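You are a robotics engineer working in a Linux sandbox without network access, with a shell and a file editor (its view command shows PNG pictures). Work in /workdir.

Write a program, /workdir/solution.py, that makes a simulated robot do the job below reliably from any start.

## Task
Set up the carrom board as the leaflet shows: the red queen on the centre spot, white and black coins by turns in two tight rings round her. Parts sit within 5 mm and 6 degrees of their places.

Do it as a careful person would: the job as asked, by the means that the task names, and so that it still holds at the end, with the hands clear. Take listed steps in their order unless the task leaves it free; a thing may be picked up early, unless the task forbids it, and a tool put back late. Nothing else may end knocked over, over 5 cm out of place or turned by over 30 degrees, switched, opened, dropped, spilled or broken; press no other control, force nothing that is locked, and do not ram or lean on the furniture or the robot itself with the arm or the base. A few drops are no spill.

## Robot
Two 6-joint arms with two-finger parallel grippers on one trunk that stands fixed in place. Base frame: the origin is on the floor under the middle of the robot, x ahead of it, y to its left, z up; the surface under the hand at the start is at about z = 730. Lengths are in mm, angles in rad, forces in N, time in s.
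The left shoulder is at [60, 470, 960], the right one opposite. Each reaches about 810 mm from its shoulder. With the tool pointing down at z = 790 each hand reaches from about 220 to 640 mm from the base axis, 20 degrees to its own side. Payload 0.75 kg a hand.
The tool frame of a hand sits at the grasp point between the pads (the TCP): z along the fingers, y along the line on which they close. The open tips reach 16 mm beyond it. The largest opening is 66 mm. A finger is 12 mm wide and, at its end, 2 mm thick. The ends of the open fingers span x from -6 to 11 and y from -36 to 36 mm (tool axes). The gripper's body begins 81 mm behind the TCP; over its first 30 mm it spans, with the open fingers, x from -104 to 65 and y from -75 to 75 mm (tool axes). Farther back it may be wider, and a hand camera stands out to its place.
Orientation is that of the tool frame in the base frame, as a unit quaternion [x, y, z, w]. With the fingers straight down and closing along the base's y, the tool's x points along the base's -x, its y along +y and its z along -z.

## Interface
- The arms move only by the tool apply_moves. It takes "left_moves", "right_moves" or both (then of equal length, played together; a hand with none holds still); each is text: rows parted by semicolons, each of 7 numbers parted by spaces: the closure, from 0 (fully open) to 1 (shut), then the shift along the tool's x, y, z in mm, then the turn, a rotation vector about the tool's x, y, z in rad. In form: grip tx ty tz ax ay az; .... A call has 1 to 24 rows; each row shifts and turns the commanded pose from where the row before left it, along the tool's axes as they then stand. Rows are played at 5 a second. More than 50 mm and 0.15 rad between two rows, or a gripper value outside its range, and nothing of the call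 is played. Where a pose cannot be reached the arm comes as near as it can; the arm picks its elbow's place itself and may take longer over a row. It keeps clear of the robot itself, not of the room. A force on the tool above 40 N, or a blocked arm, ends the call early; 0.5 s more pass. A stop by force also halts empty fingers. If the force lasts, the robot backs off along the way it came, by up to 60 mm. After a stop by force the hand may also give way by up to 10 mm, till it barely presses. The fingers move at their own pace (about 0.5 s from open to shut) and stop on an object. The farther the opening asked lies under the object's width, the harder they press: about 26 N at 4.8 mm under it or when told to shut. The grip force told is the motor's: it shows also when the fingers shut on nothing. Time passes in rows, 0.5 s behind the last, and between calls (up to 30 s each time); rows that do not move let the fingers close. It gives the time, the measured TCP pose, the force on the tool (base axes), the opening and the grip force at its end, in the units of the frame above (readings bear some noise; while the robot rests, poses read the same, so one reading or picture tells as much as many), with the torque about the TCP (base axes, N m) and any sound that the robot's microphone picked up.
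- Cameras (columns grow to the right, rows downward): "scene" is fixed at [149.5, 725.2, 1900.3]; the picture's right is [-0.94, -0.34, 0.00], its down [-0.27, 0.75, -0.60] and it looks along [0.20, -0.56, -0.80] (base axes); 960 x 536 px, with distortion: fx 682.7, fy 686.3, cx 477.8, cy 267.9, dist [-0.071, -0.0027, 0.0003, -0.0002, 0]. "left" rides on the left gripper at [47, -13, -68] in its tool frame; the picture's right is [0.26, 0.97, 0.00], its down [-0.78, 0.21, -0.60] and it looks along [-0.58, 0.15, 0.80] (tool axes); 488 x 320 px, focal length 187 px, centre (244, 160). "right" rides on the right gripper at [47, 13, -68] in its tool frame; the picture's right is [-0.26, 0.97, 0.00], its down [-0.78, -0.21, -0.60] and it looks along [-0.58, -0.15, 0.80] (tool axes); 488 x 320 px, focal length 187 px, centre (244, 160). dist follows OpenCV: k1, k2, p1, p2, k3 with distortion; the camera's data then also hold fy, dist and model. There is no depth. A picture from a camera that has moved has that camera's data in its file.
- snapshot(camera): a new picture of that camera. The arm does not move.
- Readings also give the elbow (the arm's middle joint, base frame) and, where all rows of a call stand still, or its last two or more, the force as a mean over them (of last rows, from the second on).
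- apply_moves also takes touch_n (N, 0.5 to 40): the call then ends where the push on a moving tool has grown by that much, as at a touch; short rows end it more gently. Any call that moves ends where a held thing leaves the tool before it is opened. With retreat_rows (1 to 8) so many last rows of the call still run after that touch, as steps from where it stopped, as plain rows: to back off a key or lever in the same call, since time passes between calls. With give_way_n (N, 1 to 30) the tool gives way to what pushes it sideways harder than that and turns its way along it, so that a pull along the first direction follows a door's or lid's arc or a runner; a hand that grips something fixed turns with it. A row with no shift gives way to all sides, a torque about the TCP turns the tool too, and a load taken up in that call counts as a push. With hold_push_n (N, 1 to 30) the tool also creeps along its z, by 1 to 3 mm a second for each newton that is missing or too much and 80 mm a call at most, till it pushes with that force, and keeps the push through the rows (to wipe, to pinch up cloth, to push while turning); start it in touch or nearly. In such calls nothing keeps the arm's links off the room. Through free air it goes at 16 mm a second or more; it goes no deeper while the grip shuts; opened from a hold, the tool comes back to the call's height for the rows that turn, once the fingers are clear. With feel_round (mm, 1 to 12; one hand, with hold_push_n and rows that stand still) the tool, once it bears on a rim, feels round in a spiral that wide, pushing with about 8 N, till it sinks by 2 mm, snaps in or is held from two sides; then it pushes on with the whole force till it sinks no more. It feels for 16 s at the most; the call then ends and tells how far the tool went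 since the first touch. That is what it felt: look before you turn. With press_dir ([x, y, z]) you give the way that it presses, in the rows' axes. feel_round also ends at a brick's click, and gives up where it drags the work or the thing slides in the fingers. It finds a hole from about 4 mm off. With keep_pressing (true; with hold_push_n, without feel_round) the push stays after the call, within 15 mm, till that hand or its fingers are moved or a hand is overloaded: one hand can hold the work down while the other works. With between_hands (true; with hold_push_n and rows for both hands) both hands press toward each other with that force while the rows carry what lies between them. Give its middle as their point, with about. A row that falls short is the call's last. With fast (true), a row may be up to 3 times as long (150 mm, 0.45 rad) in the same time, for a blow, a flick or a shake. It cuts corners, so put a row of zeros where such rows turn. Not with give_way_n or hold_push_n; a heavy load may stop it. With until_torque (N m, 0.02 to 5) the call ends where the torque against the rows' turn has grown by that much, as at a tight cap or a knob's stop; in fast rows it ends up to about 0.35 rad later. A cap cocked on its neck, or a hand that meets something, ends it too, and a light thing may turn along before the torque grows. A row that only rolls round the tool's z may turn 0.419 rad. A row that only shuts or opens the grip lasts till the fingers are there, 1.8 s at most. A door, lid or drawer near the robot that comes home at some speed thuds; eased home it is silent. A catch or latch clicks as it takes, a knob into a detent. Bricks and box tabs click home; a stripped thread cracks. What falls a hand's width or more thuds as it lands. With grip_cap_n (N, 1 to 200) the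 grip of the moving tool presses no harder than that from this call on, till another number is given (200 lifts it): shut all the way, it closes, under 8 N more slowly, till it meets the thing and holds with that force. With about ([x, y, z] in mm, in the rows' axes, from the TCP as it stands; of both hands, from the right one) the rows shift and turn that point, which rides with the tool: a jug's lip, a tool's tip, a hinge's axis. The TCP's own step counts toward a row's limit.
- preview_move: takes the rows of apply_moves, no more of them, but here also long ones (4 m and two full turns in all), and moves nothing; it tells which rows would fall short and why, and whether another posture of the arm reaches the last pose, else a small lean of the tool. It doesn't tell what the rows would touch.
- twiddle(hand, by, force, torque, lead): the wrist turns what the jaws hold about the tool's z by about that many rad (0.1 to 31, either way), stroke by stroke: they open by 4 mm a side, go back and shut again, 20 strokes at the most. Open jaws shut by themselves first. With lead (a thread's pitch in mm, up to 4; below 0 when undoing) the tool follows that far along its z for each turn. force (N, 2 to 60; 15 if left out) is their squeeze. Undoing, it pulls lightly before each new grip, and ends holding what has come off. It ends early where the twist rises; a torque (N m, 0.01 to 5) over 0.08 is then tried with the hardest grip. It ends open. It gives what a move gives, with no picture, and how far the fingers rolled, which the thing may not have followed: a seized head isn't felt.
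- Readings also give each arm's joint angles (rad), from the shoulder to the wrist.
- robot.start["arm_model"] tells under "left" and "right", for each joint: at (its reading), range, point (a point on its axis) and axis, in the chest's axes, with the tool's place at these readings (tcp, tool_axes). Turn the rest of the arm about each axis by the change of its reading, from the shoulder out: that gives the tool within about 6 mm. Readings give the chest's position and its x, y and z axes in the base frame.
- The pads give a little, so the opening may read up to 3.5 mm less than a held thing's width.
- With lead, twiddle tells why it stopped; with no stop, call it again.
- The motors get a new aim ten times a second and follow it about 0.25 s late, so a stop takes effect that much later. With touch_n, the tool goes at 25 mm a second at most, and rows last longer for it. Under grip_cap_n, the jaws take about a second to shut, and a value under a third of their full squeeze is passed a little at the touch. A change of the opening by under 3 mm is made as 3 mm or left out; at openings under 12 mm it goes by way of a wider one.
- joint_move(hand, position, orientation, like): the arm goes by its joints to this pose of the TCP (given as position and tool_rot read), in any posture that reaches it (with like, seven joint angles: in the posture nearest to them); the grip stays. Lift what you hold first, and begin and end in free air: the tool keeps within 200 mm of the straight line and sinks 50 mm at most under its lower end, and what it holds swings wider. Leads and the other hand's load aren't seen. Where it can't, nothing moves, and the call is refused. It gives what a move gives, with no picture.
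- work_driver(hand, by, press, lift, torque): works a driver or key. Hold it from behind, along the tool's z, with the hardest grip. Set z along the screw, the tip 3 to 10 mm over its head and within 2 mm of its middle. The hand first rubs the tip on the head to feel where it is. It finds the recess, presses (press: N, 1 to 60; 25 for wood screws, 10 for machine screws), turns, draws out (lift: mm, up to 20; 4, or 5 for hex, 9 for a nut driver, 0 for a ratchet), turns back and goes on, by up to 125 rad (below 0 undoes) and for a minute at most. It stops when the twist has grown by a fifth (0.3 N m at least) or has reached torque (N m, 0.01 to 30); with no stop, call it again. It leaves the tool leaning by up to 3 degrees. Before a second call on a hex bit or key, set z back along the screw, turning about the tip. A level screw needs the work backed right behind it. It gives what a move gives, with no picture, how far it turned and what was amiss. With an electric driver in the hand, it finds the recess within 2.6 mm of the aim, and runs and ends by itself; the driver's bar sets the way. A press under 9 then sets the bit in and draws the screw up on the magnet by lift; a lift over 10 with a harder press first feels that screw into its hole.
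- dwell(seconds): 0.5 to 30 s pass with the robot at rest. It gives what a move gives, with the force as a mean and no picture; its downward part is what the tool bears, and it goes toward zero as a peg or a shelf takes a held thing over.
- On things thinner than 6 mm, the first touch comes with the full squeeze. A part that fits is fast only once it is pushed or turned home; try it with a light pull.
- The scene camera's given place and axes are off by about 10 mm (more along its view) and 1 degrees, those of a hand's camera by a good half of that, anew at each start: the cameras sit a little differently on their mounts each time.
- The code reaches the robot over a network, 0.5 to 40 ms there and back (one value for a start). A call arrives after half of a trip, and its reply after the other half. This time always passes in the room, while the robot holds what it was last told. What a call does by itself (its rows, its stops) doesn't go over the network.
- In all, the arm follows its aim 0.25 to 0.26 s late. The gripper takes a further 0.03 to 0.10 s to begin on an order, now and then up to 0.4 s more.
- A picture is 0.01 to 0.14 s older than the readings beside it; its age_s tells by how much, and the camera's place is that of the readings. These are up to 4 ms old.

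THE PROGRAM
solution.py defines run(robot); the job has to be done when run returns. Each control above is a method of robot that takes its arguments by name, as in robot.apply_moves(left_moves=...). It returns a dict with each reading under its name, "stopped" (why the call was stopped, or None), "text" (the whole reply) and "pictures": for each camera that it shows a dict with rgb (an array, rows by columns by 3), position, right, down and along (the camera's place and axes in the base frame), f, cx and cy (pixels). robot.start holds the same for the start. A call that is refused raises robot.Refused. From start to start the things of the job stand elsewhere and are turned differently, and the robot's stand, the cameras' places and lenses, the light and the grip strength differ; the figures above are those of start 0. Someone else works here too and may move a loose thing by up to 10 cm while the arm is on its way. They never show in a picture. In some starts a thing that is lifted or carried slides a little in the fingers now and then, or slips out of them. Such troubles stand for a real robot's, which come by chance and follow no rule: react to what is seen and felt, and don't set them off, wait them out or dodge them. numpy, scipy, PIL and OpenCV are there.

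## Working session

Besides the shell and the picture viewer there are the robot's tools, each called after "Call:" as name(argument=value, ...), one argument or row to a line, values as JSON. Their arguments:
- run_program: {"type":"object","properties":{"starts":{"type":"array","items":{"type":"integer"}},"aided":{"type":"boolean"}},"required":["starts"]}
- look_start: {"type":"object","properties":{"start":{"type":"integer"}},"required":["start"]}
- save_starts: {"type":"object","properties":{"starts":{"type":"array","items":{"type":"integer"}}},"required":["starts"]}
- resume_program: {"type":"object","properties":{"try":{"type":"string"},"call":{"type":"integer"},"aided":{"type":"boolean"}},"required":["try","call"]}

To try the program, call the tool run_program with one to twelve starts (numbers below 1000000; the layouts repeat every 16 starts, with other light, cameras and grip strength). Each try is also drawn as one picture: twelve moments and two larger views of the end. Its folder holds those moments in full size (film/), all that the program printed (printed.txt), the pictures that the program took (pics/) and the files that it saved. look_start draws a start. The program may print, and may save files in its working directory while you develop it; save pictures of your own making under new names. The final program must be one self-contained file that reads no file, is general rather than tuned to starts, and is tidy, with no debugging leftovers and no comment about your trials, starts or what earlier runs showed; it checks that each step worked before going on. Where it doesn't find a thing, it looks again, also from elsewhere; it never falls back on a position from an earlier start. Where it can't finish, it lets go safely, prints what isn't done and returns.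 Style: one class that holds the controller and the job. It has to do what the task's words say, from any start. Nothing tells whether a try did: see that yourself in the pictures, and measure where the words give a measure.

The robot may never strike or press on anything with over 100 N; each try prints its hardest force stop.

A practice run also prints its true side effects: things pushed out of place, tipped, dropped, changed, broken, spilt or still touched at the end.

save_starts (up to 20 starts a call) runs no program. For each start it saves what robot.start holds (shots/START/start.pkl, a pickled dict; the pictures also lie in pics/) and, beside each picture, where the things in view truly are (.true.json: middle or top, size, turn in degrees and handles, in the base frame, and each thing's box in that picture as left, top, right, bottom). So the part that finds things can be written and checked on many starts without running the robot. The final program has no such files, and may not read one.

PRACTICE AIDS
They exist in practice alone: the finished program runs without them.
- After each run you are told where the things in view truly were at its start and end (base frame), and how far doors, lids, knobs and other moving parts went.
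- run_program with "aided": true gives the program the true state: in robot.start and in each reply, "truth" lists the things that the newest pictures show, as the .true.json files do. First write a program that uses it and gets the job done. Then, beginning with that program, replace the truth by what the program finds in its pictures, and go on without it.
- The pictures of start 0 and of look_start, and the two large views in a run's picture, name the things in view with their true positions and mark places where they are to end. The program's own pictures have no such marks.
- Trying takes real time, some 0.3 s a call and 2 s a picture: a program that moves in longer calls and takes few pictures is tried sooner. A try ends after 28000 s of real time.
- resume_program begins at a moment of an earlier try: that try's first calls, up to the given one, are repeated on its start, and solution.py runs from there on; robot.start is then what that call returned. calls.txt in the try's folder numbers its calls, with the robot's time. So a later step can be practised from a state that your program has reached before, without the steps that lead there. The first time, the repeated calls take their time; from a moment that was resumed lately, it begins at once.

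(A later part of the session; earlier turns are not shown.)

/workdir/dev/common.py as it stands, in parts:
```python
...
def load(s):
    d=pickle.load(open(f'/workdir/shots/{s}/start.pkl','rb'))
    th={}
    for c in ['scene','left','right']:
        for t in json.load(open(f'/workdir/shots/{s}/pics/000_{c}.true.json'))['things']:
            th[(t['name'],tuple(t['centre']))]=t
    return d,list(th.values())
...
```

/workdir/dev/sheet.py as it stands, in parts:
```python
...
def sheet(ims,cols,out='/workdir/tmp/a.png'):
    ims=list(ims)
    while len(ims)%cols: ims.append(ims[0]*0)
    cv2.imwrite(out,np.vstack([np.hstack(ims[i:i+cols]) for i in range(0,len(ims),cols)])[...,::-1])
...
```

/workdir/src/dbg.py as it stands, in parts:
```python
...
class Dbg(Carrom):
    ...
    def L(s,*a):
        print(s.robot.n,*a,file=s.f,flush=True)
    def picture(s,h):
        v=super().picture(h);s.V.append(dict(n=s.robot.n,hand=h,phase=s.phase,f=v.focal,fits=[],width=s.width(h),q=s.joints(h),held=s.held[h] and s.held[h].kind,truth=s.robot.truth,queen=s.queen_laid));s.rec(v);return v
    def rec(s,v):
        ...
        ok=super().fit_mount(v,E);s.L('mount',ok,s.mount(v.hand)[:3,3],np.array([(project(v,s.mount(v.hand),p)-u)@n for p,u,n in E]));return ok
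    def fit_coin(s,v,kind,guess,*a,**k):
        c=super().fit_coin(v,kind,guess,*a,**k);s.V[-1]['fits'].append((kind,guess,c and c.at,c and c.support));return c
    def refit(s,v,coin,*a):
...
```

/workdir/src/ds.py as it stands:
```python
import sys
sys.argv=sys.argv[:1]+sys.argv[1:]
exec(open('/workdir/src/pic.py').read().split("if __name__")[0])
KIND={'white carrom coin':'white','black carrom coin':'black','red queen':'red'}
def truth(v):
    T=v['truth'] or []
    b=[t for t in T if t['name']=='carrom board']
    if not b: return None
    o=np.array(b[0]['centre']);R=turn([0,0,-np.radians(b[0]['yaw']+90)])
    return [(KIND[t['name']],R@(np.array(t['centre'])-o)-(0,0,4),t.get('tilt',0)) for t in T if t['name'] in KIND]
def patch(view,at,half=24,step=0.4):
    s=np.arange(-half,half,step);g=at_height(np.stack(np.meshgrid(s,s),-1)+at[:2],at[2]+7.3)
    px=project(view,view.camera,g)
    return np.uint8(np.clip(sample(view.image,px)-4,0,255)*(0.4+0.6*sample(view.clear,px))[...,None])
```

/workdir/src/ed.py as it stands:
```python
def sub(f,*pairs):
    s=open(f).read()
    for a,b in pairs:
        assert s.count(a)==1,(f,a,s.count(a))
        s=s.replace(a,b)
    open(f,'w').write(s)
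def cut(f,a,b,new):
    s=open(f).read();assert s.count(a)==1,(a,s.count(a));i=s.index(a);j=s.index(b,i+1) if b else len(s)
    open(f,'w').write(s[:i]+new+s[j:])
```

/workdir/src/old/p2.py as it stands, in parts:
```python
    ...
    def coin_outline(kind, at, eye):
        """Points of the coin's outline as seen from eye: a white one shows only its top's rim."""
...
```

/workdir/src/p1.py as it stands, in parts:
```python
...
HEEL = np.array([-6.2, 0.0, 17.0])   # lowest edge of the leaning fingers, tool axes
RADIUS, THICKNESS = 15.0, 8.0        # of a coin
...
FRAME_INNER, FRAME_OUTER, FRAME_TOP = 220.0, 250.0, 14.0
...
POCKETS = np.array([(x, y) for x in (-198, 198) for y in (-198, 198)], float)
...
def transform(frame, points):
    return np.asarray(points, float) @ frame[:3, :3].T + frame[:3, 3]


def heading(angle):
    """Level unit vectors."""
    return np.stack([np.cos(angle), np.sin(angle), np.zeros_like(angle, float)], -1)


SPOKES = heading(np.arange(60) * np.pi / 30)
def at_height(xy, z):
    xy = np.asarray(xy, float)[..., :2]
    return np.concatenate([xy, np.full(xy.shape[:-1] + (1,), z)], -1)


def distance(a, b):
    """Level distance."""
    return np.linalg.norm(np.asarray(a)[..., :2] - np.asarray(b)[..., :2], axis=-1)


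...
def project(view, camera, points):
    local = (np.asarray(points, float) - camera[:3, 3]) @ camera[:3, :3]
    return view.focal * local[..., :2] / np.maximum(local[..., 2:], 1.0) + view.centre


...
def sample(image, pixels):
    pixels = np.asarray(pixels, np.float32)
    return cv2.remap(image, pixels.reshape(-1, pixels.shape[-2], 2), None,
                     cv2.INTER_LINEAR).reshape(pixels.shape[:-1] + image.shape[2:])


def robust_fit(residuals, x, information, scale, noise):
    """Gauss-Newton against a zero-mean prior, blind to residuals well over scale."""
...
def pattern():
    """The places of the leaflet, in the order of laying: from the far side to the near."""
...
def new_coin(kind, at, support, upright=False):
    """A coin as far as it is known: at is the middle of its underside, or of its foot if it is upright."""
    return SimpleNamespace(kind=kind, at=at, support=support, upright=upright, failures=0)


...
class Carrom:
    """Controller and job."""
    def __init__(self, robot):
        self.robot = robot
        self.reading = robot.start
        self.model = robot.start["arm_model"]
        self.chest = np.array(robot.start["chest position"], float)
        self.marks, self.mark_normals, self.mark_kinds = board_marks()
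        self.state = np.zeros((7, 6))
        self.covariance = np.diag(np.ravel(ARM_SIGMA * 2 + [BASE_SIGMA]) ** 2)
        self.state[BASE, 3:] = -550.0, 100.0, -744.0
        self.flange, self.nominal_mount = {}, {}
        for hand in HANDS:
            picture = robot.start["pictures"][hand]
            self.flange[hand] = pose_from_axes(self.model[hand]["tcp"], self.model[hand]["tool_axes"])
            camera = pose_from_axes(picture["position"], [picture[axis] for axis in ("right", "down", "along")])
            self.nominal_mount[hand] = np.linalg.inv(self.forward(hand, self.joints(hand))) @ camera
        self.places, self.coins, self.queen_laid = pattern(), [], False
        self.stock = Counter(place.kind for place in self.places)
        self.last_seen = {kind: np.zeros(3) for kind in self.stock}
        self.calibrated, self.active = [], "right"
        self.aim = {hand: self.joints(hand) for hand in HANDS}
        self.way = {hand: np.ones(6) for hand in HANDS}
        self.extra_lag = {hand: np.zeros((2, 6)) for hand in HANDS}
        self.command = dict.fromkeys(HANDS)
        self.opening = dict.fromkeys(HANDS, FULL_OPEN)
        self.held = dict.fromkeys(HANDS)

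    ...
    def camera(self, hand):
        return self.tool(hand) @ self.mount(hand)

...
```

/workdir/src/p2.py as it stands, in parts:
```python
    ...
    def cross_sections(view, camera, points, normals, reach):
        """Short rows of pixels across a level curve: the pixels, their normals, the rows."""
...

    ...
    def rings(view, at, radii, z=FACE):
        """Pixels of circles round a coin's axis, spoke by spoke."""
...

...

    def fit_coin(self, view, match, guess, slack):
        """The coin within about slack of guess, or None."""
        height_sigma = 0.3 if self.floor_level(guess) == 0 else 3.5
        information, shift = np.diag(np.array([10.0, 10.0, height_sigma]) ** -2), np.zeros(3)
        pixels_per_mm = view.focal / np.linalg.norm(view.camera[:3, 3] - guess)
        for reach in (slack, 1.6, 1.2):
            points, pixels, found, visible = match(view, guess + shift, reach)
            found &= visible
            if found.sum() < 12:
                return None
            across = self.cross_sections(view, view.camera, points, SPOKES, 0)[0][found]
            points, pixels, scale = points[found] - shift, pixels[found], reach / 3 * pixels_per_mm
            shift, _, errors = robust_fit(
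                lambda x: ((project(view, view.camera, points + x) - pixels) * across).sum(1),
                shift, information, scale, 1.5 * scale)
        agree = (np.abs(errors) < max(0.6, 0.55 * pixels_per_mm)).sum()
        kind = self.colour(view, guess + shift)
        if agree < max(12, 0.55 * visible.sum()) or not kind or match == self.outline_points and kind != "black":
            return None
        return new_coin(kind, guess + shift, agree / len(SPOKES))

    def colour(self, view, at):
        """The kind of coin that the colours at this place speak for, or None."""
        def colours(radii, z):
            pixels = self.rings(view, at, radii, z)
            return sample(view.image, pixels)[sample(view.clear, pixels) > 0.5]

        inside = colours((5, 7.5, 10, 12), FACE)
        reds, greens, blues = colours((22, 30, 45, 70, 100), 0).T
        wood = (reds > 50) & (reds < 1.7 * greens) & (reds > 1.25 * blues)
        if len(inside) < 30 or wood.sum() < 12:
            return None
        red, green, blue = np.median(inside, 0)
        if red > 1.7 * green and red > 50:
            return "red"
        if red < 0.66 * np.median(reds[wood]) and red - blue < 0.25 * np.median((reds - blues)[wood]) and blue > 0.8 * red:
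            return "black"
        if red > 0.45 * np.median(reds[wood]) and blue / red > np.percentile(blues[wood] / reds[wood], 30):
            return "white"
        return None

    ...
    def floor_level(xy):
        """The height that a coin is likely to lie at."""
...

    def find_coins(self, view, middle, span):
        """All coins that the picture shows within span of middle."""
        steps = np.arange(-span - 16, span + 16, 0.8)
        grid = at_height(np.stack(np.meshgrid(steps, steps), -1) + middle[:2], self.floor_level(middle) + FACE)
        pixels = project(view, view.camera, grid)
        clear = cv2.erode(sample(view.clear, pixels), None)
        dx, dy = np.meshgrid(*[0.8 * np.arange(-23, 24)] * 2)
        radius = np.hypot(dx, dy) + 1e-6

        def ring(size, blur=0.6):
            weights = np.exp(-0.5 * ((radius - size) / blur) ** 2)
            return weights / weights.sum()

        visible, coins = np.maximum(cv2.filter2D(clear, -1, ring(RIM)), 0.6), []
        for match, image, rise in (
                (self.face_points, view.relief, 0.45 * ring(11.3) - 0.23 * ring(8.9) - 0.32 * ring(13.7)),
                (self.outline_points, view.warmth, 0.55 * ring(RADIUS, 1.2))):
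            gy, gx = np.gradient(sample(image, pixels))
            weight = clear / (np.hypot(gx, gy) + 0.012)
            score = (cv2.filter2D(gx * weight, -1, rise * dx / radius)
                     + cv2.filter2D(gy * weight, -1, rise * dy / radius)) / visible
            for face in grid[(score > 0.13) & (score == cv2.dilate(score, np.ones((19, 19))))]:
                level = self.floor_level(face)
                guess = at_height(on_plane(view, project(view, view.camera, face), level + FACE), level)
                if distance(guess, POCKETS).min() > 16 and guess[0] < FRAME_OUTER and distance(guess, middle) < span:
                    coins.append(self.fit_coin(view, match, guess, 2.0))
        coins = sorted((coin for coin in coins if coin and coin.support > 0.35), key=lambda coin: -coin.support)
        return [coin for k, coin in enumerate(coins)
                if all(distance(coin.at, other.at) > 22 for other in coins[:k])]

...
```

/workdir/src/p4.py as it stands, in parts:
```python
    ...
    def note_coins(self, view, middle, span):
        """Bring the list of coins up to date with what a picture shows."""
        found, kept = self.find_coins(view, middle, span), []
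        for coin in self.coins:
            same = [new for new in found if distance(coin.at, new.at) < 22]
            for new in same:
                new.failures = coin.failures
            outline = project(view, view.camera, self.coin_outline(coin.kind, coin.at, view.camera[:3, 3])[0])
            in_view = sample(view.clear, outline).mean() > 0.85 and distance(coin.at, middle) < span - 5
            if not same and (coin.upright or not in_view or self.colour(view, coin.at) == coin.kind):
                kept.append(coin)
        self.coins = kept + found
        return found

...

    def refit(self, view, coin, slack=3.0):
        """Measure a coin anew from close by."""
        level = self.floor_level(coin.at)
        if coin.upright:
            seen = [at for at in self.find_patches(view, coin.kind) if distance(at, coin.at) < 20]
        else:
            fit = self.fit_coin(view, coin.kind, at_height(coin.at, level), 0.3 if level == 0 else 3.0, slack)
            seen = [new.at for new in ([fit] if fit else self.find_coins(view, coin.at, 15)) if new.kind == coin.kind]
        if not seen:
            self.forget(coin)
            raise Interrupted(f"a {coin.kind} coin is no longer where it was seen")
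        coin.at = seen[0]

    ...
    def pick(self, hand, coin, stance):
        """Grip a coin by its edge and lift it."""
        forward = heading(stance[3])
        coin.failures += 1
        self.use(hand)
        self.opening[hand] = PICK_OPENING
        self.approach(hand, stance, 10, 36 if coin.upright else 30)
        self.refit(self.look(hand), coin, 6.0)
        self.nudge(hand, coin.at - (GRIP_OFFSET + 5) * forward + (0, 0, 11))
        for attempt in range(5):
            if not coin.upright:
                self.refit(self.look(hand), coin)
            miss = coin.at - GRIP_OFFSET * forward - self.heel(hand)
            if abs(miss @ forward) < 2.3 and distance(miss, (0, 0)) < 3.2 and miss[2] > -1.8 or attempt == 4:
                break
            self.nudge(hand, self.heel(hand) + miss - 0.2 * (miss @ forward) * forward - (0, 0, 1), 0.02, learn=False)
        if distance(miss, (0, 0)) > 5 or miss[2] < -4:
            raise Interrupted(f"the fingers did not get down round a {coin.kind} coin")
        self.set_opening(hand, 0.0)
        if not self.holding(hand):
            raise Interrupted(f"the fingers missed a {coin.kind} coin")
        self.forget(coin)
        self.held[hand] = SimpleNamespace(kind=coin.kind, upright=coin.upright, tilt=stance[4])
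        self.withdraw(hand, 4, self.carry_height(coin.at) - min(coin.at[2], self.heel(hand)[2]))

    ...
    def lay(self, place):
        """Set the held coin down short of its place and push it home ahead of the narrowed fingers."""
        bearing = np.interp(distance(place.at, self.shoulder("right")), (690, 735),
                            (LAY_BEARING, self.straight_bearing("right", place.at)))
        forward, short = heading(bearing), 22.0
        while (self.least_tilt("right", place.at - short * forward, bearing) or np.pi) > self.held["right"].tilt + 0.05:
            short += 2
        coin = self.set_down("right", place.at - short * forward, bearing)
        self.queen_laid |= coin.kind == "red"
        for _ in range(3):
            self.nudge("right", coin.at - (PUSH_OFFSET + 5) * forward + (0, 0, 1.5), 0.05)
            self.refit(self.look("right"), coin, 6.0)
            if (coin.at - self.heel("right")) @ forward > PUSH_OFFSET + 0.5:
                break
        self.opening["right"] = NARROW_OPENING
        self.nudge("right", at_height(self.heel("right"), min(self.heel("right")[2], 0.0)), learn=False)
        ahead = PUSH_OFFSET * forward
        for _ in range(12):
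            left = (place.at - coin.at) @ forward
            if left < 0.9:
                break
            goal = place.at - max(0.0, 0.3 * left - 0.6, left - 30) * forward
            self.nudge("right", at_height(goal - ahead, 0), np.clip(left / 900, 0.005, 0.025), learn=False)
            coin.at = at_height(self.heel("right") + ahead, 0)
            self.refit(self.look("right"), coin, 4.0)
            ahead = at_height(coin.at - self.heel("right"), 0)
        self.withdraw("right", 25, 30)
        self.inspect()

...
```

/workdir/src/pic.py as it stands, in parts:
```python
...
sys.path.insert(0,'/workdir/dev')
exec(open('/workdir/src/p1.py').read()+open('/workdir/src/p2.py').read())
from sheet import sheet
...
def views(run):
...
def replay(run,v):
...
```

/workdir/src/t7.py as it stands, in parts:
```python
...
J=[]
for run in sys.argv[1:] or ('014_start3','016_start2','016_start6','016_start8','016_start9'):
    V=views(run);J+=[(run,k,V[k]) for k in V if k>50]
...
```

```bash
cd /workdir/src; cat > t10.py <<'E'
src=open('ds.py').read()
exec(src)
import multiprocessing as mp,collections,inspect
code=open('p2.py').read()
a=code.index('    def fit_coin');b=code.index('    def colour')
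body=code[a:b];body=body[:body.index('        kind = self.colour')]+'''        self.C.append(dict(at=guess+shift,agree=agree,vis=visible.sum(),face=match==self.face_points,kind=self.colour(view,guess+shift)))\n'''
import textwrap;exec(textwrap.dedent(body));Carrom.fit_coin=fit_coin
RAD=np.arange(5,18.1,0.25)
def one(a):
    run,k,v=a;T=truth(v)
    if not T: return []
    c,view=replay(run,v);c.C=[]
    mid=at_height(transform(v['tool'],HEEL)+20*heading(np.arctan2(v['tool'][0,1],-v['tool'][1,1])),0)
    c.find_coins(view,mid,150);out=[]
    for r in c.C:
        if not r['kind'] or not r['face'] and r['kind']!='black': continue
        W=np.array([a for kind,a,t in T if kind==r['kind']]+[(999,999,0)]);d=distance(W,r['at']);w=W[d.argmin()]
        tol=2.5 if v['on'] and abs(w[2])<1 else 12
        known=[a for kk,a in v['coins'] if kk==r['kind']]
        r['tag']='ok' if d.min()<tol else 'unk' if r['kind']=='black' and d.min()>20 and (k<58 or any(distance(a,r['at'])<10 for a in known) or v['held']=='black') else 'false'
        px=c.rings(view,r['at'],RAD)
        r.update(run=run,n=k,rng=np.linalg.norm(r['at']-view.camera[:3,3]),rel=sample(view.relief,px),warm=sample(view.warmth,px),clear=sample(view.clear,px),patch=patch(view,r['at']));out.append(r)
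    return out
J=[]
for run in sys.argv[1:] or ('014_start3','016_start2','016_start6','016_start8','016_start9'):
    V=views(run);J+=[(run,k,V[k]) for k in V if k>50]
J=[j for i,j in enumerate(J) if j[2]['phase'] in('inspect','search') or i%2==0]
with mp.Pool(2) as p: R=sum(p.map(one,J,8),[])
print(len(J),sorted(collections.Counter((r['kind'],r['face'],r['tag']) for r in R).items()))
pickle.dump(R,open('../tmp/c.pkl','wb'))
E
time python3 t10.py; cat > t11.py <<'E'
exec(open('ds.py').read())
R=pickle.load(open('../tmp/c.pkl','rb'));RAD=np.arange(5,18.1,0.25)
ix=lambda r:int(round((r-5)*4))
def feats(r):
    ok=(r['clear'][:,[ix(10),ix(14.5)]]>0.5).all(1);L=r['rel'][ok];W=r['warm'][ok]
    d,g,m,s=L[:,ix(7.7)],L[:,ix(10.1)],L[:,ix(12.5)],L[:,ix(14.5)]
    return dict(frac=r['agree']/r['vis'],agree=r['agree'],groove=np.median(m+d-2*g),rim=np.median(m-g),side=np.median(m-s),gmean=np.mean(np.clip(m+d-2*g,-.1,.1)),wrise=np.median(W[:,ix(17.5)]-W[:,ix(12)]))
q=[0.3,1,3,10,50,90,97,99,99.7]
for kind,face in(('white',1),('red',1),('black',1),('black',0)):
    P=[feats(r) for r in R if r['kind']==kind and r['face']==face and r['tag']=='ok' and r['vis']>=24];N=[feats(r) for r in R if r['kind']==kind and r['face']==face and r['tag']=='false' and r['vis']>=24]
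    print(kind,face,len(P),len(N))
    for k in P[0]: print('  %7s'%k,np.percentile([f[k] for f in P],q[:5]).round(3),'|',np.percentile([f[k] for f in N],q[4:]).round(3))
E
python3 t11.py
```

```text
838 [(('black', False, 'false'), 372), (('black', False, 'ok'), 1109), (('black', False, 'unk'), 832), (('black', True, 'false'), 909), (('black', True, 'ok'), 1127), (('black', True, 'unk'), 929), (('red', True, 'false'), 224), (('red', True, 'ok'), 257), (('white', True, 'false'), 7785), (('white', True, 'ok'), 1888)]
white 1 1781 7516
     frac [0.31 0.42 0.53 0.67 0.9 ] | [0.26 0.37 0.43 0.49 0.54]
    agree [12. 15. 20. 27. 47.] | [12. 17. 20. 22. 24.]
   groove [0.03 0.04 0.08 0.13 0.2 ] | [0.02 0.1  0.2  0.35 0.48]
      rim [-0.01  0.01  0.03  0.06  0.11] | [0.01 0.07 0.13 0.19 0.27]
     side [-0.01  0.02  0.08  0.17  0.34] | [0.01 0.04 0.06 0.09 0.15]
    gmean [0.02 0.03 0.04 0.06 0.09] | [0.03 0.04 0.06 0.07 0.07]
    wrise [-0.46 -0.44 -0.38 -0.3   0.04] | [-0.    0.03  0.06  0.1   0.15]
red 1 233 208
     frac [0.32 0.37 0.47 0.55 0.82] | [0.3  0.49 0.56 0.59 0.62]
    agree [13.26 17.   20.   25.   38.  ] | [15.   22.   23.   25.86 28.89]
   groove [0.1  0.12 0.16 0.27 0.57] | [0.07 0.5  0.6  0.66 0.72]
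      rim [0.07 0.09 0.11 0.17 0.38] | [0.07 0.38 0.6  0.68 0.7 ]
     side [-0.25 -0.05 -0.02  0.1   0.28] | [0.   0.05 0.07 0.08 0.17]
    gmean [0.02 0.03 0.04 0.06 0.09] | [0.04 0.06 0.07 0.08 0.08]
    wrise [-1.29 -1.19 -1.17 -1.11 -0.83] | [-0.11  0.01  0.04  0.04  0.05]
black 1 1091 866
     frac [0.28 0.33 0.38 0.46 0.77] | [0.3  0.45 0.51 0.56 0.61]
    agree [11. 13. 17. 23. 38.] | [13.   21.   25.05 30.   31.41]
   groove [0.07 0.14 0.18 0.29 0.58] | [0.08 0.25 0.59 0.96 1.23]
      rim [0.06 0.1  0.13 0.18 0.36] | [0.07 0.21 0.42 0.69 0.85]
     side [-0.34 -0.28 -0.19 -0.11  0.07] | [0.01 0.05 0.08 0.12 0.19]
    gmean [0.01 0.02 0.04 0.05 0.09] | [0.04 0.07 0.08 0.09 0.1 ]
    wrise [0.17 0.2  0.26 0.37 0.53] | [0.01 0.15 0.29 0.32 0.39]
black 0 1095 336
     frac [0.15 0.23 0.32 0.47 0.7 ] | [0.12 0.28 0.39 0.44 0.5 ]
    agree [ 6.    8.   12.82 22.   37.  ] | [ 6. 13. 19. 24. 26.]
   groove [-1.17 -0.8  -0.38  0.02  0.46] | [0.   0.08 0.1  0.18 0.4 ]
      rim [-0.62 -0.54 -0.21  0.    0.25] | [0.01 0.09 0.12 0.2  0.32]
     side [-0.55 -0.44 -0.28 -0.16  0.03] | [-0.1   0.02  0.03  0.05  0.07]
    gmean [-0.06 -0.05 -0.04  0.    0.08] | [-0.    0.04  0.05  0.06  0.06]
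    wrise [0.23 0.27 0.35 0.42 0.56] | [0.09 0.45 0.51 0.71 0.75]
real	0m50.869s
user	1m34.493s
sys	0m3.192s
```

```bash
cd /workdir/src; sed -i "s/warm=sample(view.warmth,px),/warm=sample(view.warmth,px),red=sample(view.redness,px),/" t10.py; python3 t10.py >/dev/null; cat > t11.py <<'E'
exec(open('ds.py').read())
R=pickle.load(open('../tmp/c.pkl','rb'));RAD=np.arange(5,18.1,0.25)
ix=lambda r:int(round((r-5)*4))
def feats(r):
    ok=(r['clear'][:,[ix(10),ix(14.5)]]>0.5).all(1);L=r['rel'][ok];W=r['warm'][ok];X=r['red'][ok]
    d,g,m,s=L[:,ix(7.7)],L[:,ix(10.1)],L[:,ix(12.5)],L[:,ix(14.5)]
    return dict(frac=r['agree']/r['vis'],agree=r['agree'],groove=np.median(m+d-2*g),dish=np.median(d-g),rim=np.median(m-g),side=np.median(m-s),w70=np.percentile(W[:,ix(17.5)]-W[:,ix(12)],70),wrim=np.percentile(W[:,ix(12)],80),rrim=np.percentile(X[:,ix(12)],20),rdrop=np.median(X[:,ix(12)]-X[:,ix(17.5)]))
R=[r for r in R if r['vis']>=18 and r['tag']!='unk' and (r['clear'][:,[ix(10),ix(14.5)]]>0.5).all(1).sum()>8]
for r in R: r['f']=SimpleNamespace(**feats(r))
q=[0.3,1,3,10,50,90,97,99,99.7]
if __name__=='__main__':
  for kind,face in(('white',1),('red',1),('black',1),('black',0)):
    P=[vars(r['f']) for r in R if r['kind']==kind and r['face']==face and r['tag']=='ok' and r['vis']>=24];N=[vars(r['f']) for r in R if r['kind']==kind and r['face']==face and r['tag']=='false' and r['vis']>=24 and r['f'].frac>0.33]
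    print(kind,face,len(P),len(N))
    for k in ('dish','groove','side','w70','wrim','rrim','rdrop'): print('  %7s'%k,np.percentile([f[k] for f in P],q[:5]).round(3),np.percentile([f[k] for f in P],q[6:]).round(3),'|',np.percentile([f[k] for f in N],[1,10,50,90,99]).round(3))
E
python3 t11.py
```

```text
white 1 1781 1438
     dish [-0.01  0.    0.03  0.05  0.1 ] [0.2  0.26 0.29] | [-0.02  0.    0.02  0.11  0.26]
   groove [0.03 0.04 0.08 0.13 0.2 ] [0.42 0.53 0.63] | [0.   0.01 0.04 0.18 0.47]
     side [-0.01  0.02  0.08  0.17  0.34] [0.67 0.77 0.92] | [-0.07 -0.01  0.01  0.03  0.1 ]
      w70 [-0.35 -0.33 -0.26 -0.19  0.13] [0.4  0.47 0.51] | [-0.04 -0.    0.03  0.11  0.27]
     wrim [0.43 0.47 0.5  0.59 0.72] [0.81 0.85 0.93] | [0.26 0.56 0.86 1.03 1.17]
     rrim [0.01 0.01 0.01 0.02 0.04] [0.06 0.06 0.06] | [-0.    0.02  0.06  0.08  0.09]
    rdrop [-0.06 -0.06 -0.05 -0.05 -0.03] [-0.01 -0.   -0.  ] | [-0.02 -0.01 -0.    0.    0.01]
red 1 233 97
     dish [0.   0.01 0.03 0.07 0.15] [0.38 0.41 0.43] | [-0.08 -0.    0.01  0.05  0.11]
   groove [0.1  0.12 0.16 0.27 0.57] [0.84 0.91 1.13] | [0.   0.03 0.14 0.58 0.7 ]
     side [-0.25 -0.05 -0.02  0.1   0.28] [0.83 0.97 1.27] | [-0.08 -0.01  0.    0.03  0.14]
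      w70 [-1.19 -1.13 -1.1  -1.02 -0.73] [-0.    0.2   0.47] | [-0.25 -0.18 -0.04  0.05  0.12]
     wrim [1.08 1.12 1.21 1.23 1.5 ] [1.96 2.04 2.06] | [0.71 0.86 1.38 1.64 1.74]
     rrim [0.08 0.12 0.24 0.27 0.31] [0.45 0.45 0.46] | [0.02 0.06 0.08 0.12 0.14]
    rdrop [0.02 0.03 0.15 0.24 0.28] [0.39 0.4  0.4 ] | [-0.    0.01  0.09  0.15  0.23]
black 1 1091 340
     dish [-0.16 -0.03  0.01  0.06  0.2 ] [0.5  0.54 0.58] | [-0.03  0.    0.04  0.12  0.48]
   groove [0.07 0.14 0.18 0.29 0.58] [1.16 1.28 1.34] | [0.02 0.05 0.14 0.47 1.23]
     side [-0.34 -0.28 -0.19 -0.11  0.07] [0.81 0.91 1.11] | [-0.18 -0.06  0.01  0.05  0.11]
      w70 [0.23 0.28 0.39 0.46 0.67] [0.92 0.96 1.03] | [-0.    0.01  0.04  0.44  0.66]
     wrim [-0.09 -0.08 -0.06  0.    0.1 ] [0.58 0.67 0.75] | [0.01 0.03 0.16 0.7  0.97]
     rrim [-0.01 -0.01 -0.   -0.    0.01] [0.03 0.03 0.03] | [-0.04 -0.03 -0.01  0.03  0.06]
    rdrop [-0.09 -0.08 -0.08 -0.07 -0.05] [-0.03 -0.02 -0.  ] | [-0.04 -0.02 -0.    0.    0.01]
black 0 1095 22
     dish [-0.36 -0.3  -0.14  0.01  0.17] [0.48 0.56 0.6 ] | [-0.65 -0.59 -0.21  0.06  0.24]
   groove [-1.17 -0.8  -0.38  0.02  0.46] [1.06 1.18 1.26] | [-1.57 -1.3  -0.81  0.07  0.49]
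     side [-0.55 -0.44 -0.28 -0.16  0.03] [0.61 0.78 1.  ] | [-0.67 -0.62 -0.55 -0.21  0.03]
      w70 [0.33 0.38 0.44 0.51 0.73] [0.94 0.98 1.05] | [0.38 0.44 0.61 0.72 0.9 ]
     wrim [-0.09 -0.08 -0.06 -0.01  0.1 ] [0.18 0.38 0.59] | [0.12 0.19 0.21 0.42 0.64]
     rrim [-0.01 -0.01 -0.   -0.    0.02] [0.03 0.03 0.05] | [0.01 0.01 0.02 0.04 0.05]
    rdrop [-0.09 -0.09 -0.08 -0.08 -0.05] [-0.04 -0.02 -0.01] | [-0.06 -0.05 -0.03 -0.    0.  ]
```

```bash
cd /workdir/src; cat > t12.py <<'E'
exec(open('t11.py').read().replace("__name__=='__main__'","0"))
import collections
def acc(r,least):
    f=r['f'];k=r['kind']
    stand={'white':f.side>0.06 and f.groove>0.03,'red':f.rrim>0.18,'black':f.w70>0.3}[k]
    return f.agree>=least and f.frac>(0.42 if stand else 0.68)
for least in (12,16,20):
    G=collections.defaultdict(list)
    for r in R:
        if r['tag']=='ok' and r['vis']>=33: G[(r['kind'],r['run'],r['n'],*np.round(r['at'][:2]/15))].append(acc(r,least))
    print(least,sorted(collections.Counter((k[0],any(v)) for k,v in G.items()).items()),collections.Counter(r['kind'] for r in R if r['tag']=='false' and acc(r,least)))
B=[r for r in R if r['tag']=='false' and acc(r,16)]
def lab(r):
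    im=r['patch'].copy();cv2.putText(im,'%s%d %d/%d %d'%(r['kind'][0],r['face'],r['agree'],r['vis'],r['rng']),(2,12),0,0.4,(0,255,255));cv2.putText(im,'%s %d'%(r['run'][9:],r['n']),(2,116),0,0.4,(0,255,255));return im
sheet([lab(r) for r in sorted(B,key=lambda r:r['kind'])[:112]],14)
E
python3 t12.py
```

```text
12 [(('black', False), 34), (('black', True), 1065), (('red', False), 6), (('red', True), 196), (('white', False), 22), (('white', True), 1593)] Counter({'black': 40, 'white': 15, 'red': 1})
16 [(('black', False), 34), (('black', True), 1065), (('red', False), 6), (('red', True), 196), (('white', False), 22), (('white', True), 1593)] Counter({'black': 30, 'white': 7, 'red': 1})
20 [(('black', False), 43), (('black', True), 1056), (('red', False), 6), (('red', True), 196), (('white', False), 25), (('white', True), 1590)] Counter({'black': 27, 'white': 3, 'red': 1})
```

View /workdir/tmp/a.png

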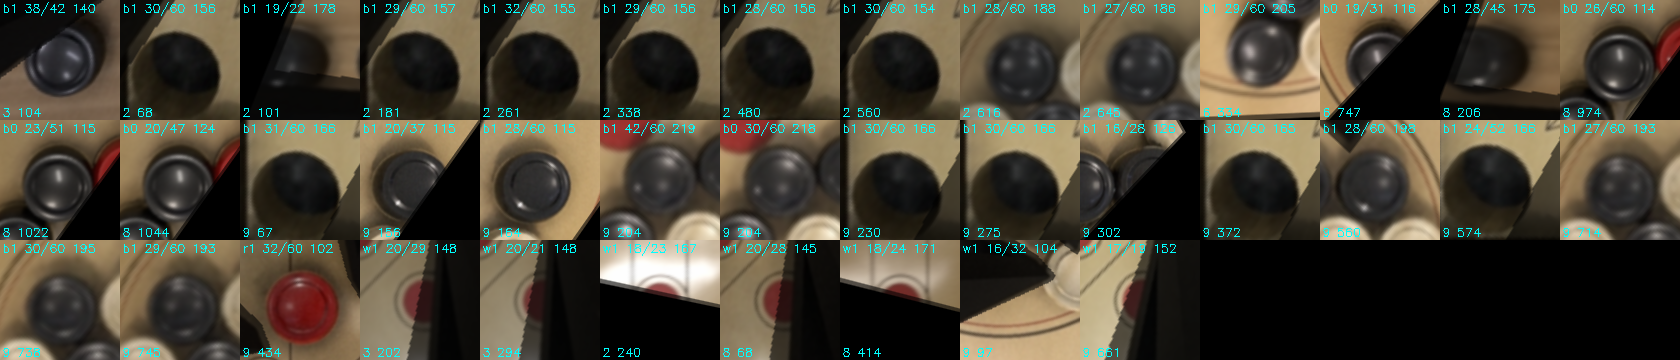

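```bash
cd /workdir/src; python3 - <<'E'
from ed import *
cut('p2.py','    def fit_coin','    def colour','''    def fit_coin(self, view, guess, slack):
        """The coin within about slack of guess, or None."""
        kind = self.colour(view, guess)
        if not kind:
            return None
        matchers = [self.face_points, self.outline_points][:1 + (kind == "black")]
        spokes = np.tile(SPOKES, (len(matchers), 1))
        height_sigma = 0.3 if self.floor_level(guess) == 0 else 3.5
        information, shift = np.diag(np.array([10.0, 10.0, height_sigma]) ** -2), np.zeros(3)
        pixels_per_mm = view.focal / np.linalg.norm(view.camera[:3, 3] - guess)
        for reach in (slack, 1.6, 1.2):
            points, pixels, found, visible = map(np.concatenate, zip(*(match(view, guess + shift, reach)
                                                                       for match in matchers)))
            found &= visible
            if found.mean() < 0.2:
                return None
            across = self.cross_sections(view, view.camera, points, spokes, 0)[0][found]
            points, pixels, scale = points[found] - shift, pixels[found], reach / 3 * pixels_per_mm
            shift, _, errors = robust_fit(
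                lambda x: ((project(view, view.camera, points + x) - pixels) * across).sum(1),
                shift, information, scale, 1.5 * scale)
        at, support = guess + shift, (np.abs(errors) < max(0.6, 0.55 * pixels_per_mm)).sum() / len(spokes)
        needed = max(0.2, (0.42 if self.stands_out(view, kind, at) else 0.68) * visible.mean())
        return new_coin(kind, at, support) if support >= needed and distance(at, POCKETS).min() > 22 else None

    def stands_out(self, view, kind, at):
        """Whether the rim differs from its surroundings as that of such a coin does."""
        pixels = self.rings(view, at, (12.3, 14.5, 17.5))
        pixels = pixels[(sample(view.clear, pixels[:, :2]) > 0.5).all(1)]
        if len(pixels) < 8:
            return False
        if kind == "red":
            return np.percentile(sample(view.redness, pixels)[:, 0], 20) > 0.18
        if kind == "black":
            return np.percentile(sample(view.warmth, pixels) @ (-1, 0, 1), 70) > 0.3
        return np.median(sample(view.relief, pixels) @ (1, -1, 0)) > 0.06

''')
sub('p2.py',
('''        for match, image, rise in (
                (self.face_points, view.relief, 0.45 * ring(11.3) - 0.23 * ring(8.9) - 0.32 * ring(13.7)),
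                (self.outline_points, view.warmth, 0.55 * ring(RADIUS, 1.2))):
''','''        for image, rise in ((view.relief, 0.45 * ring(11.3) - 0.23 * ring(8.9) - 0.32 * ring(13.7)),
                            (view.warmth, 0.55 * ring(RADIUS, 1.2))):
'''),
('''                if distance(guess, POCKETS).min() > 16 and guess[0] < FRAME_OUTER and distance(guess, middle) < span:
                    coins.append(self.fit_coin(view, match, guess, 2.0))
''','''                if guess[0] < FRAME_OUTER and distance(guess, middle) < span:
                    coins.append(self.fit_coin(view, guess, 2.0))
'''))
E
time python3 t7.py
```

```text
685 [(('black', 'false'), 1), (('black', 'miss'), 36), (('black', 'ok'), 933), (('black', 'unk'), 630), (('red', 'miss'), 4), (('red', 'ok'), 207), (('white', 'false'), 1), (('white', 'miss'), 14), (('white', 'ok'), 1547)]
white 1311 [-0.04  0.58 -0.  ] [0.45 0.37 0.08] [0.74 1.23 1.57 2.28]
black 814 [-0.06  0.29 -0.09] [0.42 0.42 0.07] [0.56 0.97 1.48 1.89]
red 181 [-0.15  0.74  0.04] [0.35 0.46 0.07] [0.96 1.22 1.44 2.78]
real	0m48.307s
user	1m33.413s
sys	0m2.285s
```

View /workdir/tmp/a.png

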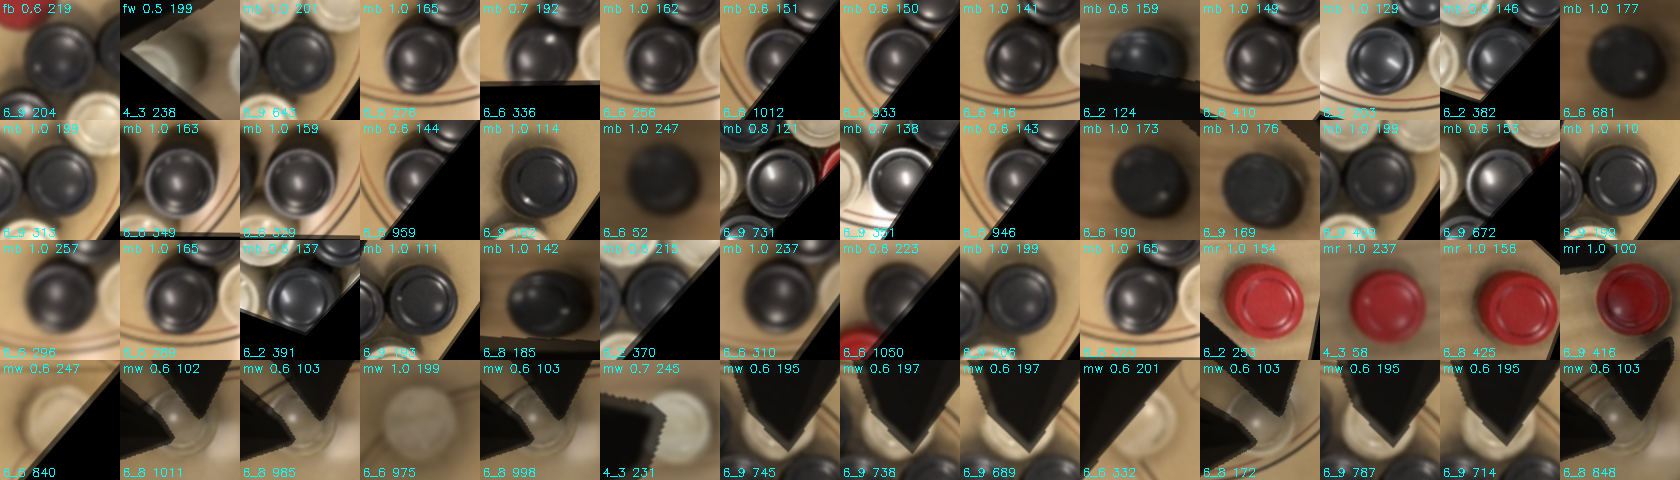

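```bash
cd /workdir/src; cp p2.py /tmp/p2base.py
try(){ cp /tmp/p2base.py p2.py; python3 - "$@" <<'E'
import sys
from ed import *
a=sys.argv[1:];sub('p2.py',*zip(a[::2],a[1::2]))
E
echo "== $*"; python3 t7.py; }
try "[0.15, 0.35, 0.5]" "[0.4, 0.25, 0.35]"
try "0.42 if self.stands_out" "0.34 if self.stands_out"
try "warmth=(red - blue) / max(np.percentile(red - blue, 85), 30)" "warmth=3.5 * (red - blue) / (red + 0.8 * np.percentile(red, 85))"
cp /tmp/p2base.py p2.py
```

```text
== [0.15, 0.35, 0.5] [0.4, 0.25, 0.35]
685 [(('black', 'false'), 1), (('black', 'miss'), 39), (('black', 'ok'), 931), (('black', 'unk'), 632), (('red', 'miss'), 2), (('red', 'ok'), 211), (('white', 'false'), 1), (('white', 'miss'), 15), (('white', 'ok'), 1542)]
white 1308 [-0.04  0.58 -0.  ] [0.45 0.37 0.08] [0.75 1.23 1.58 1.84]
black 811 [-0.06  0.31 -0.09] [0.41 0.41 0.07] [0.55 0.98 1.47 1.91]
red 183 [-0.15  0.79  0.04] [0.31 0.37 0.08] [0.95 1.21 1.46 1.49]
== 0.42 if self.stands_out 0.34 if self.stands_out
685 [(('black', 'false'), 1), (('black', 'miss'), 19), (('black', 'ok'), 950), (('black', 'unk'), 632), (('red', 'miss'), 4), (('red', 'ok'), 207), (('white', 'false'), 3), (('white', 'miss'), 14), (('white', 'ok'), 1547)]
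white 1311 [-0.04  0.58 -0.  ] [0.45 0.37 0.08] [0.74 1.23 1.57 2.28]
black 831 [-0.07  0.28 -0.09] [0.42 0.42 0.07] [0.56 0.99 1.48 1.89]
red 181 [-0.15  0.74  0.04] [0.35 0.46 0.07] [0.96 1.22 1.44 2.78]
== warmth=(red - blue) / max(np.percentile(red - blue, 85), 30) warmth=3.5 * (red - blue) / (red + 0.8 * np.percentile(red, 85))
685 [(('black', 'false'), 2), (('black', 'miss'), 279), (('black', 'ok'), 658), (('black', 'unk'), 539), (('red', 'miss'), 4), (('red', 'ok'), 207), (('white', 'false'), 1), (('white', 'miss'), 14), (('white', 'ok'), 1548)]
white 1311 [-0.04  0.58 -0.  ] [0.45 0.37 0.08] [0.74 1.23 1.58 2.28]
black 569 [-0.2   0.29 -0.08] [0.41 0.37 0.06] [0.63 0.93 1.38 1.62]
red 181 [-0.15  0.74  0.04] [0.35 0.46 0.07] [0.96 1.22 1.44 2.78]
```

```bash
cd /workdir/src; python3 - <<'E'
from ed import *
sub('p2.py',("[0.15, 0.35, 0.5]","[0.4, 0.25, 0.35]"),
('''        needed = max(0.2, (0.42 if self.stands_out(view, kind, at) else 0.68) * visible.mean())
        return new_coin(kind, at, support) if support >= needed and distance(at, POCKETS).min() > 22 else None
''','''        needed = (0.32 if kind == "black" else 0.42) if self.stands_out(view, kind, at) else 0.68
        if support < max(0.18, needed * visible.mean()) or distance(at, POCKETS).min() < 22:
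            return None
        return new_coin(kind, at, support)
'''),("coin.support > 0.35","coin.support > 0.31"))
sub('p4.py',
('''            fit = self.fit_coin(view, coin.kind, at_height(coin.at, level), 0.3 if level == 0 else 3.0, slack)
            seen = [new.at for new in ([fit] if fit else self.find_coins(view, coin.at, 15)) if new.kind == coin.kind]
''','''            fits = self.find_coins(view, coin.at, slack, 0.0) or [self.fit_coin(view, at_height(coin.at, level), 2.0)]
            seen = [fit.at for fit in fits if fit and fit.kind == coin.kind]
'''),
('def refit(self, view, coin, slack=3.0):','def refit(self, view, coin, slack=12.0):'),
('project(view, view.camera, self.coin_outline(coin.kind, coin.at, view.camera[:3, 3])[0])','self.rings(view, coin.at, [RADIUS])'))
sub('p2.py',('def find_coins(self, view, middle, span):','def find_coins(self, view, middle, span, least_support=0.31):'),("coin.support > 0.31","coin.support > least_support"))
s=open('p4.py').read().replace(', coin, 6.0)',', coin)').replace(', coin, 4.0)',', coin)').replace("        self.queen_laid |= coin.kind == \"red\"\n","");open('p4.py','w').write(s)
sub('p1.py',('self.places, self.coins, self.queen_laid = pattern(), [], False','self.places, self.coins = pattern(), []'))
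sub('dbg.py',(',queen=s.queen_laid',''),
('''def fit_coin(s,v,kind,guess,*a,**k):
        c=super().fit_coin(v,kind,guess,*a,**k);s.V[-1]['fits'].append((kind,guess,c and c.at,c and c.support));return c''','''def fit_coin(s,v,guess,*a,**k):
        c=super().fit_coin(v,guess,*a,**k)
        if c: s.V[-1]['fits'].append((c.kind,guess,c.at,c.support))
        return c'''))
sub('pic.py',("open('/workdir/src/p2.py').read())","open('/workdir/src/p2.py').read()+open('/workdir/src/p3.py').read()+open('/workdir/src/p4.py').read())"))
E
python3 t7.py; cat > t13.py <<'E'
exec(open('ds.py').read())
import multiprocessing as mp,collections
def one(a):
    run,k,v=a;T=truth(v);kind,at,_=v['refit']
    c,view=replay(run,v);coin=new_coin(kind,at.copy(),1);c.last_seen={}
    W=np.array([a for kk,a,t in T or [] if kk==kind]+[(999,999,0)]);w=W[distance(W,at).argmin()]
    try: c.refit(view,coin);ok=True
    except Interrupted: ok=False
    return dict(run=run,n=k,kind=kind,ok=ok,near=distance(w,at),err=coin.at-w,board=v['on'] and abs(w[2])<1,phase=v['phase'],patch=patch(view,at_height(at,c.floor_level(at))),z=coin.at[2],hz=transform(v['tool'],HEEL)[2])
J=[]
for run in sys.argv[1:] or ('014_start3','016_start2','016_start6','016_start8','016_start9'):
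    V=views(run);J+=[(run,k,V[k]) for k in V if 'refit' in V[k]]
with mp.Pool(2) as p: R=p.map(one,J,8)
print(sorted(collections.Counter((r['phase'],r['kind'],r['ok']) for r in R).items()))
for ph in('pick','lay','drag'):
  for kind in('white','black','red'):
    E=np.array([r['err'] for r in R if r['ok'] and r['kind']==kind and r['board'] and r['near']<12 and r['phase']==ph])
    if len(E): print(ph,kind,len(E),E.mean(0),E.std(0),np.percentile(np.hypot(*E[:,:2].T),[50,90,99,100]))
def lab(r):
    im=r['patch'].copy();cv2.putText(im,'%s %s %.0f'%(r['phase'],r['kind'][0],r['near']),(2,12),0,0.4,(0,255,255));cv2.putText(im,'%s %d'%(r['run'][2]+'_'+r['run'][9:],r['n']),(2,116),0,0.4,(0,255,255));return im
B=[r for r in R if not r['ok']];B.sort(key=lambda r:r['phase'])
sheet([lab(r) for r in B[-84:]],14)
E
python3 t13.py
```

```text
685 [(('black', 'false'), 1), (('black', 'miss'), 11), (('black', 'ok'), 980), (('black', 'unk'), 654), (('red', 'miss'), 2), (('red', 'ok'), 221), (('white', 'false'), 3), (('white', 'miss'), 10), (('white', 'ok'), 1578)]
white 1338 [-0.03  0.58 -0.  ] [0.45 0.37 0.08] [0.75 1.23 1.58 1.84]
black 855 [-0.05  0.3  -0.09] [0.42 0.41 0.07] [0.56 0.99 1.49 1.91]
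red 193 [-0.14  0.79  0.04] [0.31 0.37 0.08] [0.95 1.21 1.46 1.49]
[(('aside', 'red', True), 4), (('aside', 'white', True), 35), (('drag', 'black', True), 11), (('drag', 'red', True), 1), (('drag', 'white', False), 91), (('drag', 'white', True), 255), (('lay', 'black', True), 147), (('lay', 'red', True), 12), (('lay', 'white', True), 122), (('pick', 'black', False), 1), (('pick', 'black', True), 116), (('pick', 'red', False), 1), (('pick', 'red', True), 26), (('pick', 'white', False), 3), (('pick', 'white', True), 244)]
pick white 116 [0.07 0.32 0.08] [0.34 0.56 0.05] [0.68 1.03 1.58 1.67]
pick red 13 [-0.18  0.33 -0.1 ] [0.31 0.34 0.03] [0.4  0.83 0.95 0.96]
lay white 122 [0.06 0.74 0.16] [0.47 0.43 0.06] [0.85 1.5  1.73 1.77]
lay black 89 [ 0.02  0.42 -0.05] [0.41 0.5  0.12] [0.63 1.14 1.56 2.47]
lay red 12 [0.16 0.54 0.14] [0.45 0.41 0.04] [0.71 1.25 1.34 1.35]
drag white 252 [0.06 0.9  0.05] [0.61 0.59 0.04] [1.01 1.65 1.99 8.42]
drag black 11 [-0.45  0.69  0.08] [0.41 0.25 0.03] [0.94 1.08 1.34 1.36]
drag red 1 [0.14 1.08 0.09] [0. 0. 0.] [1.09 1.09 1.09 1.09]
```

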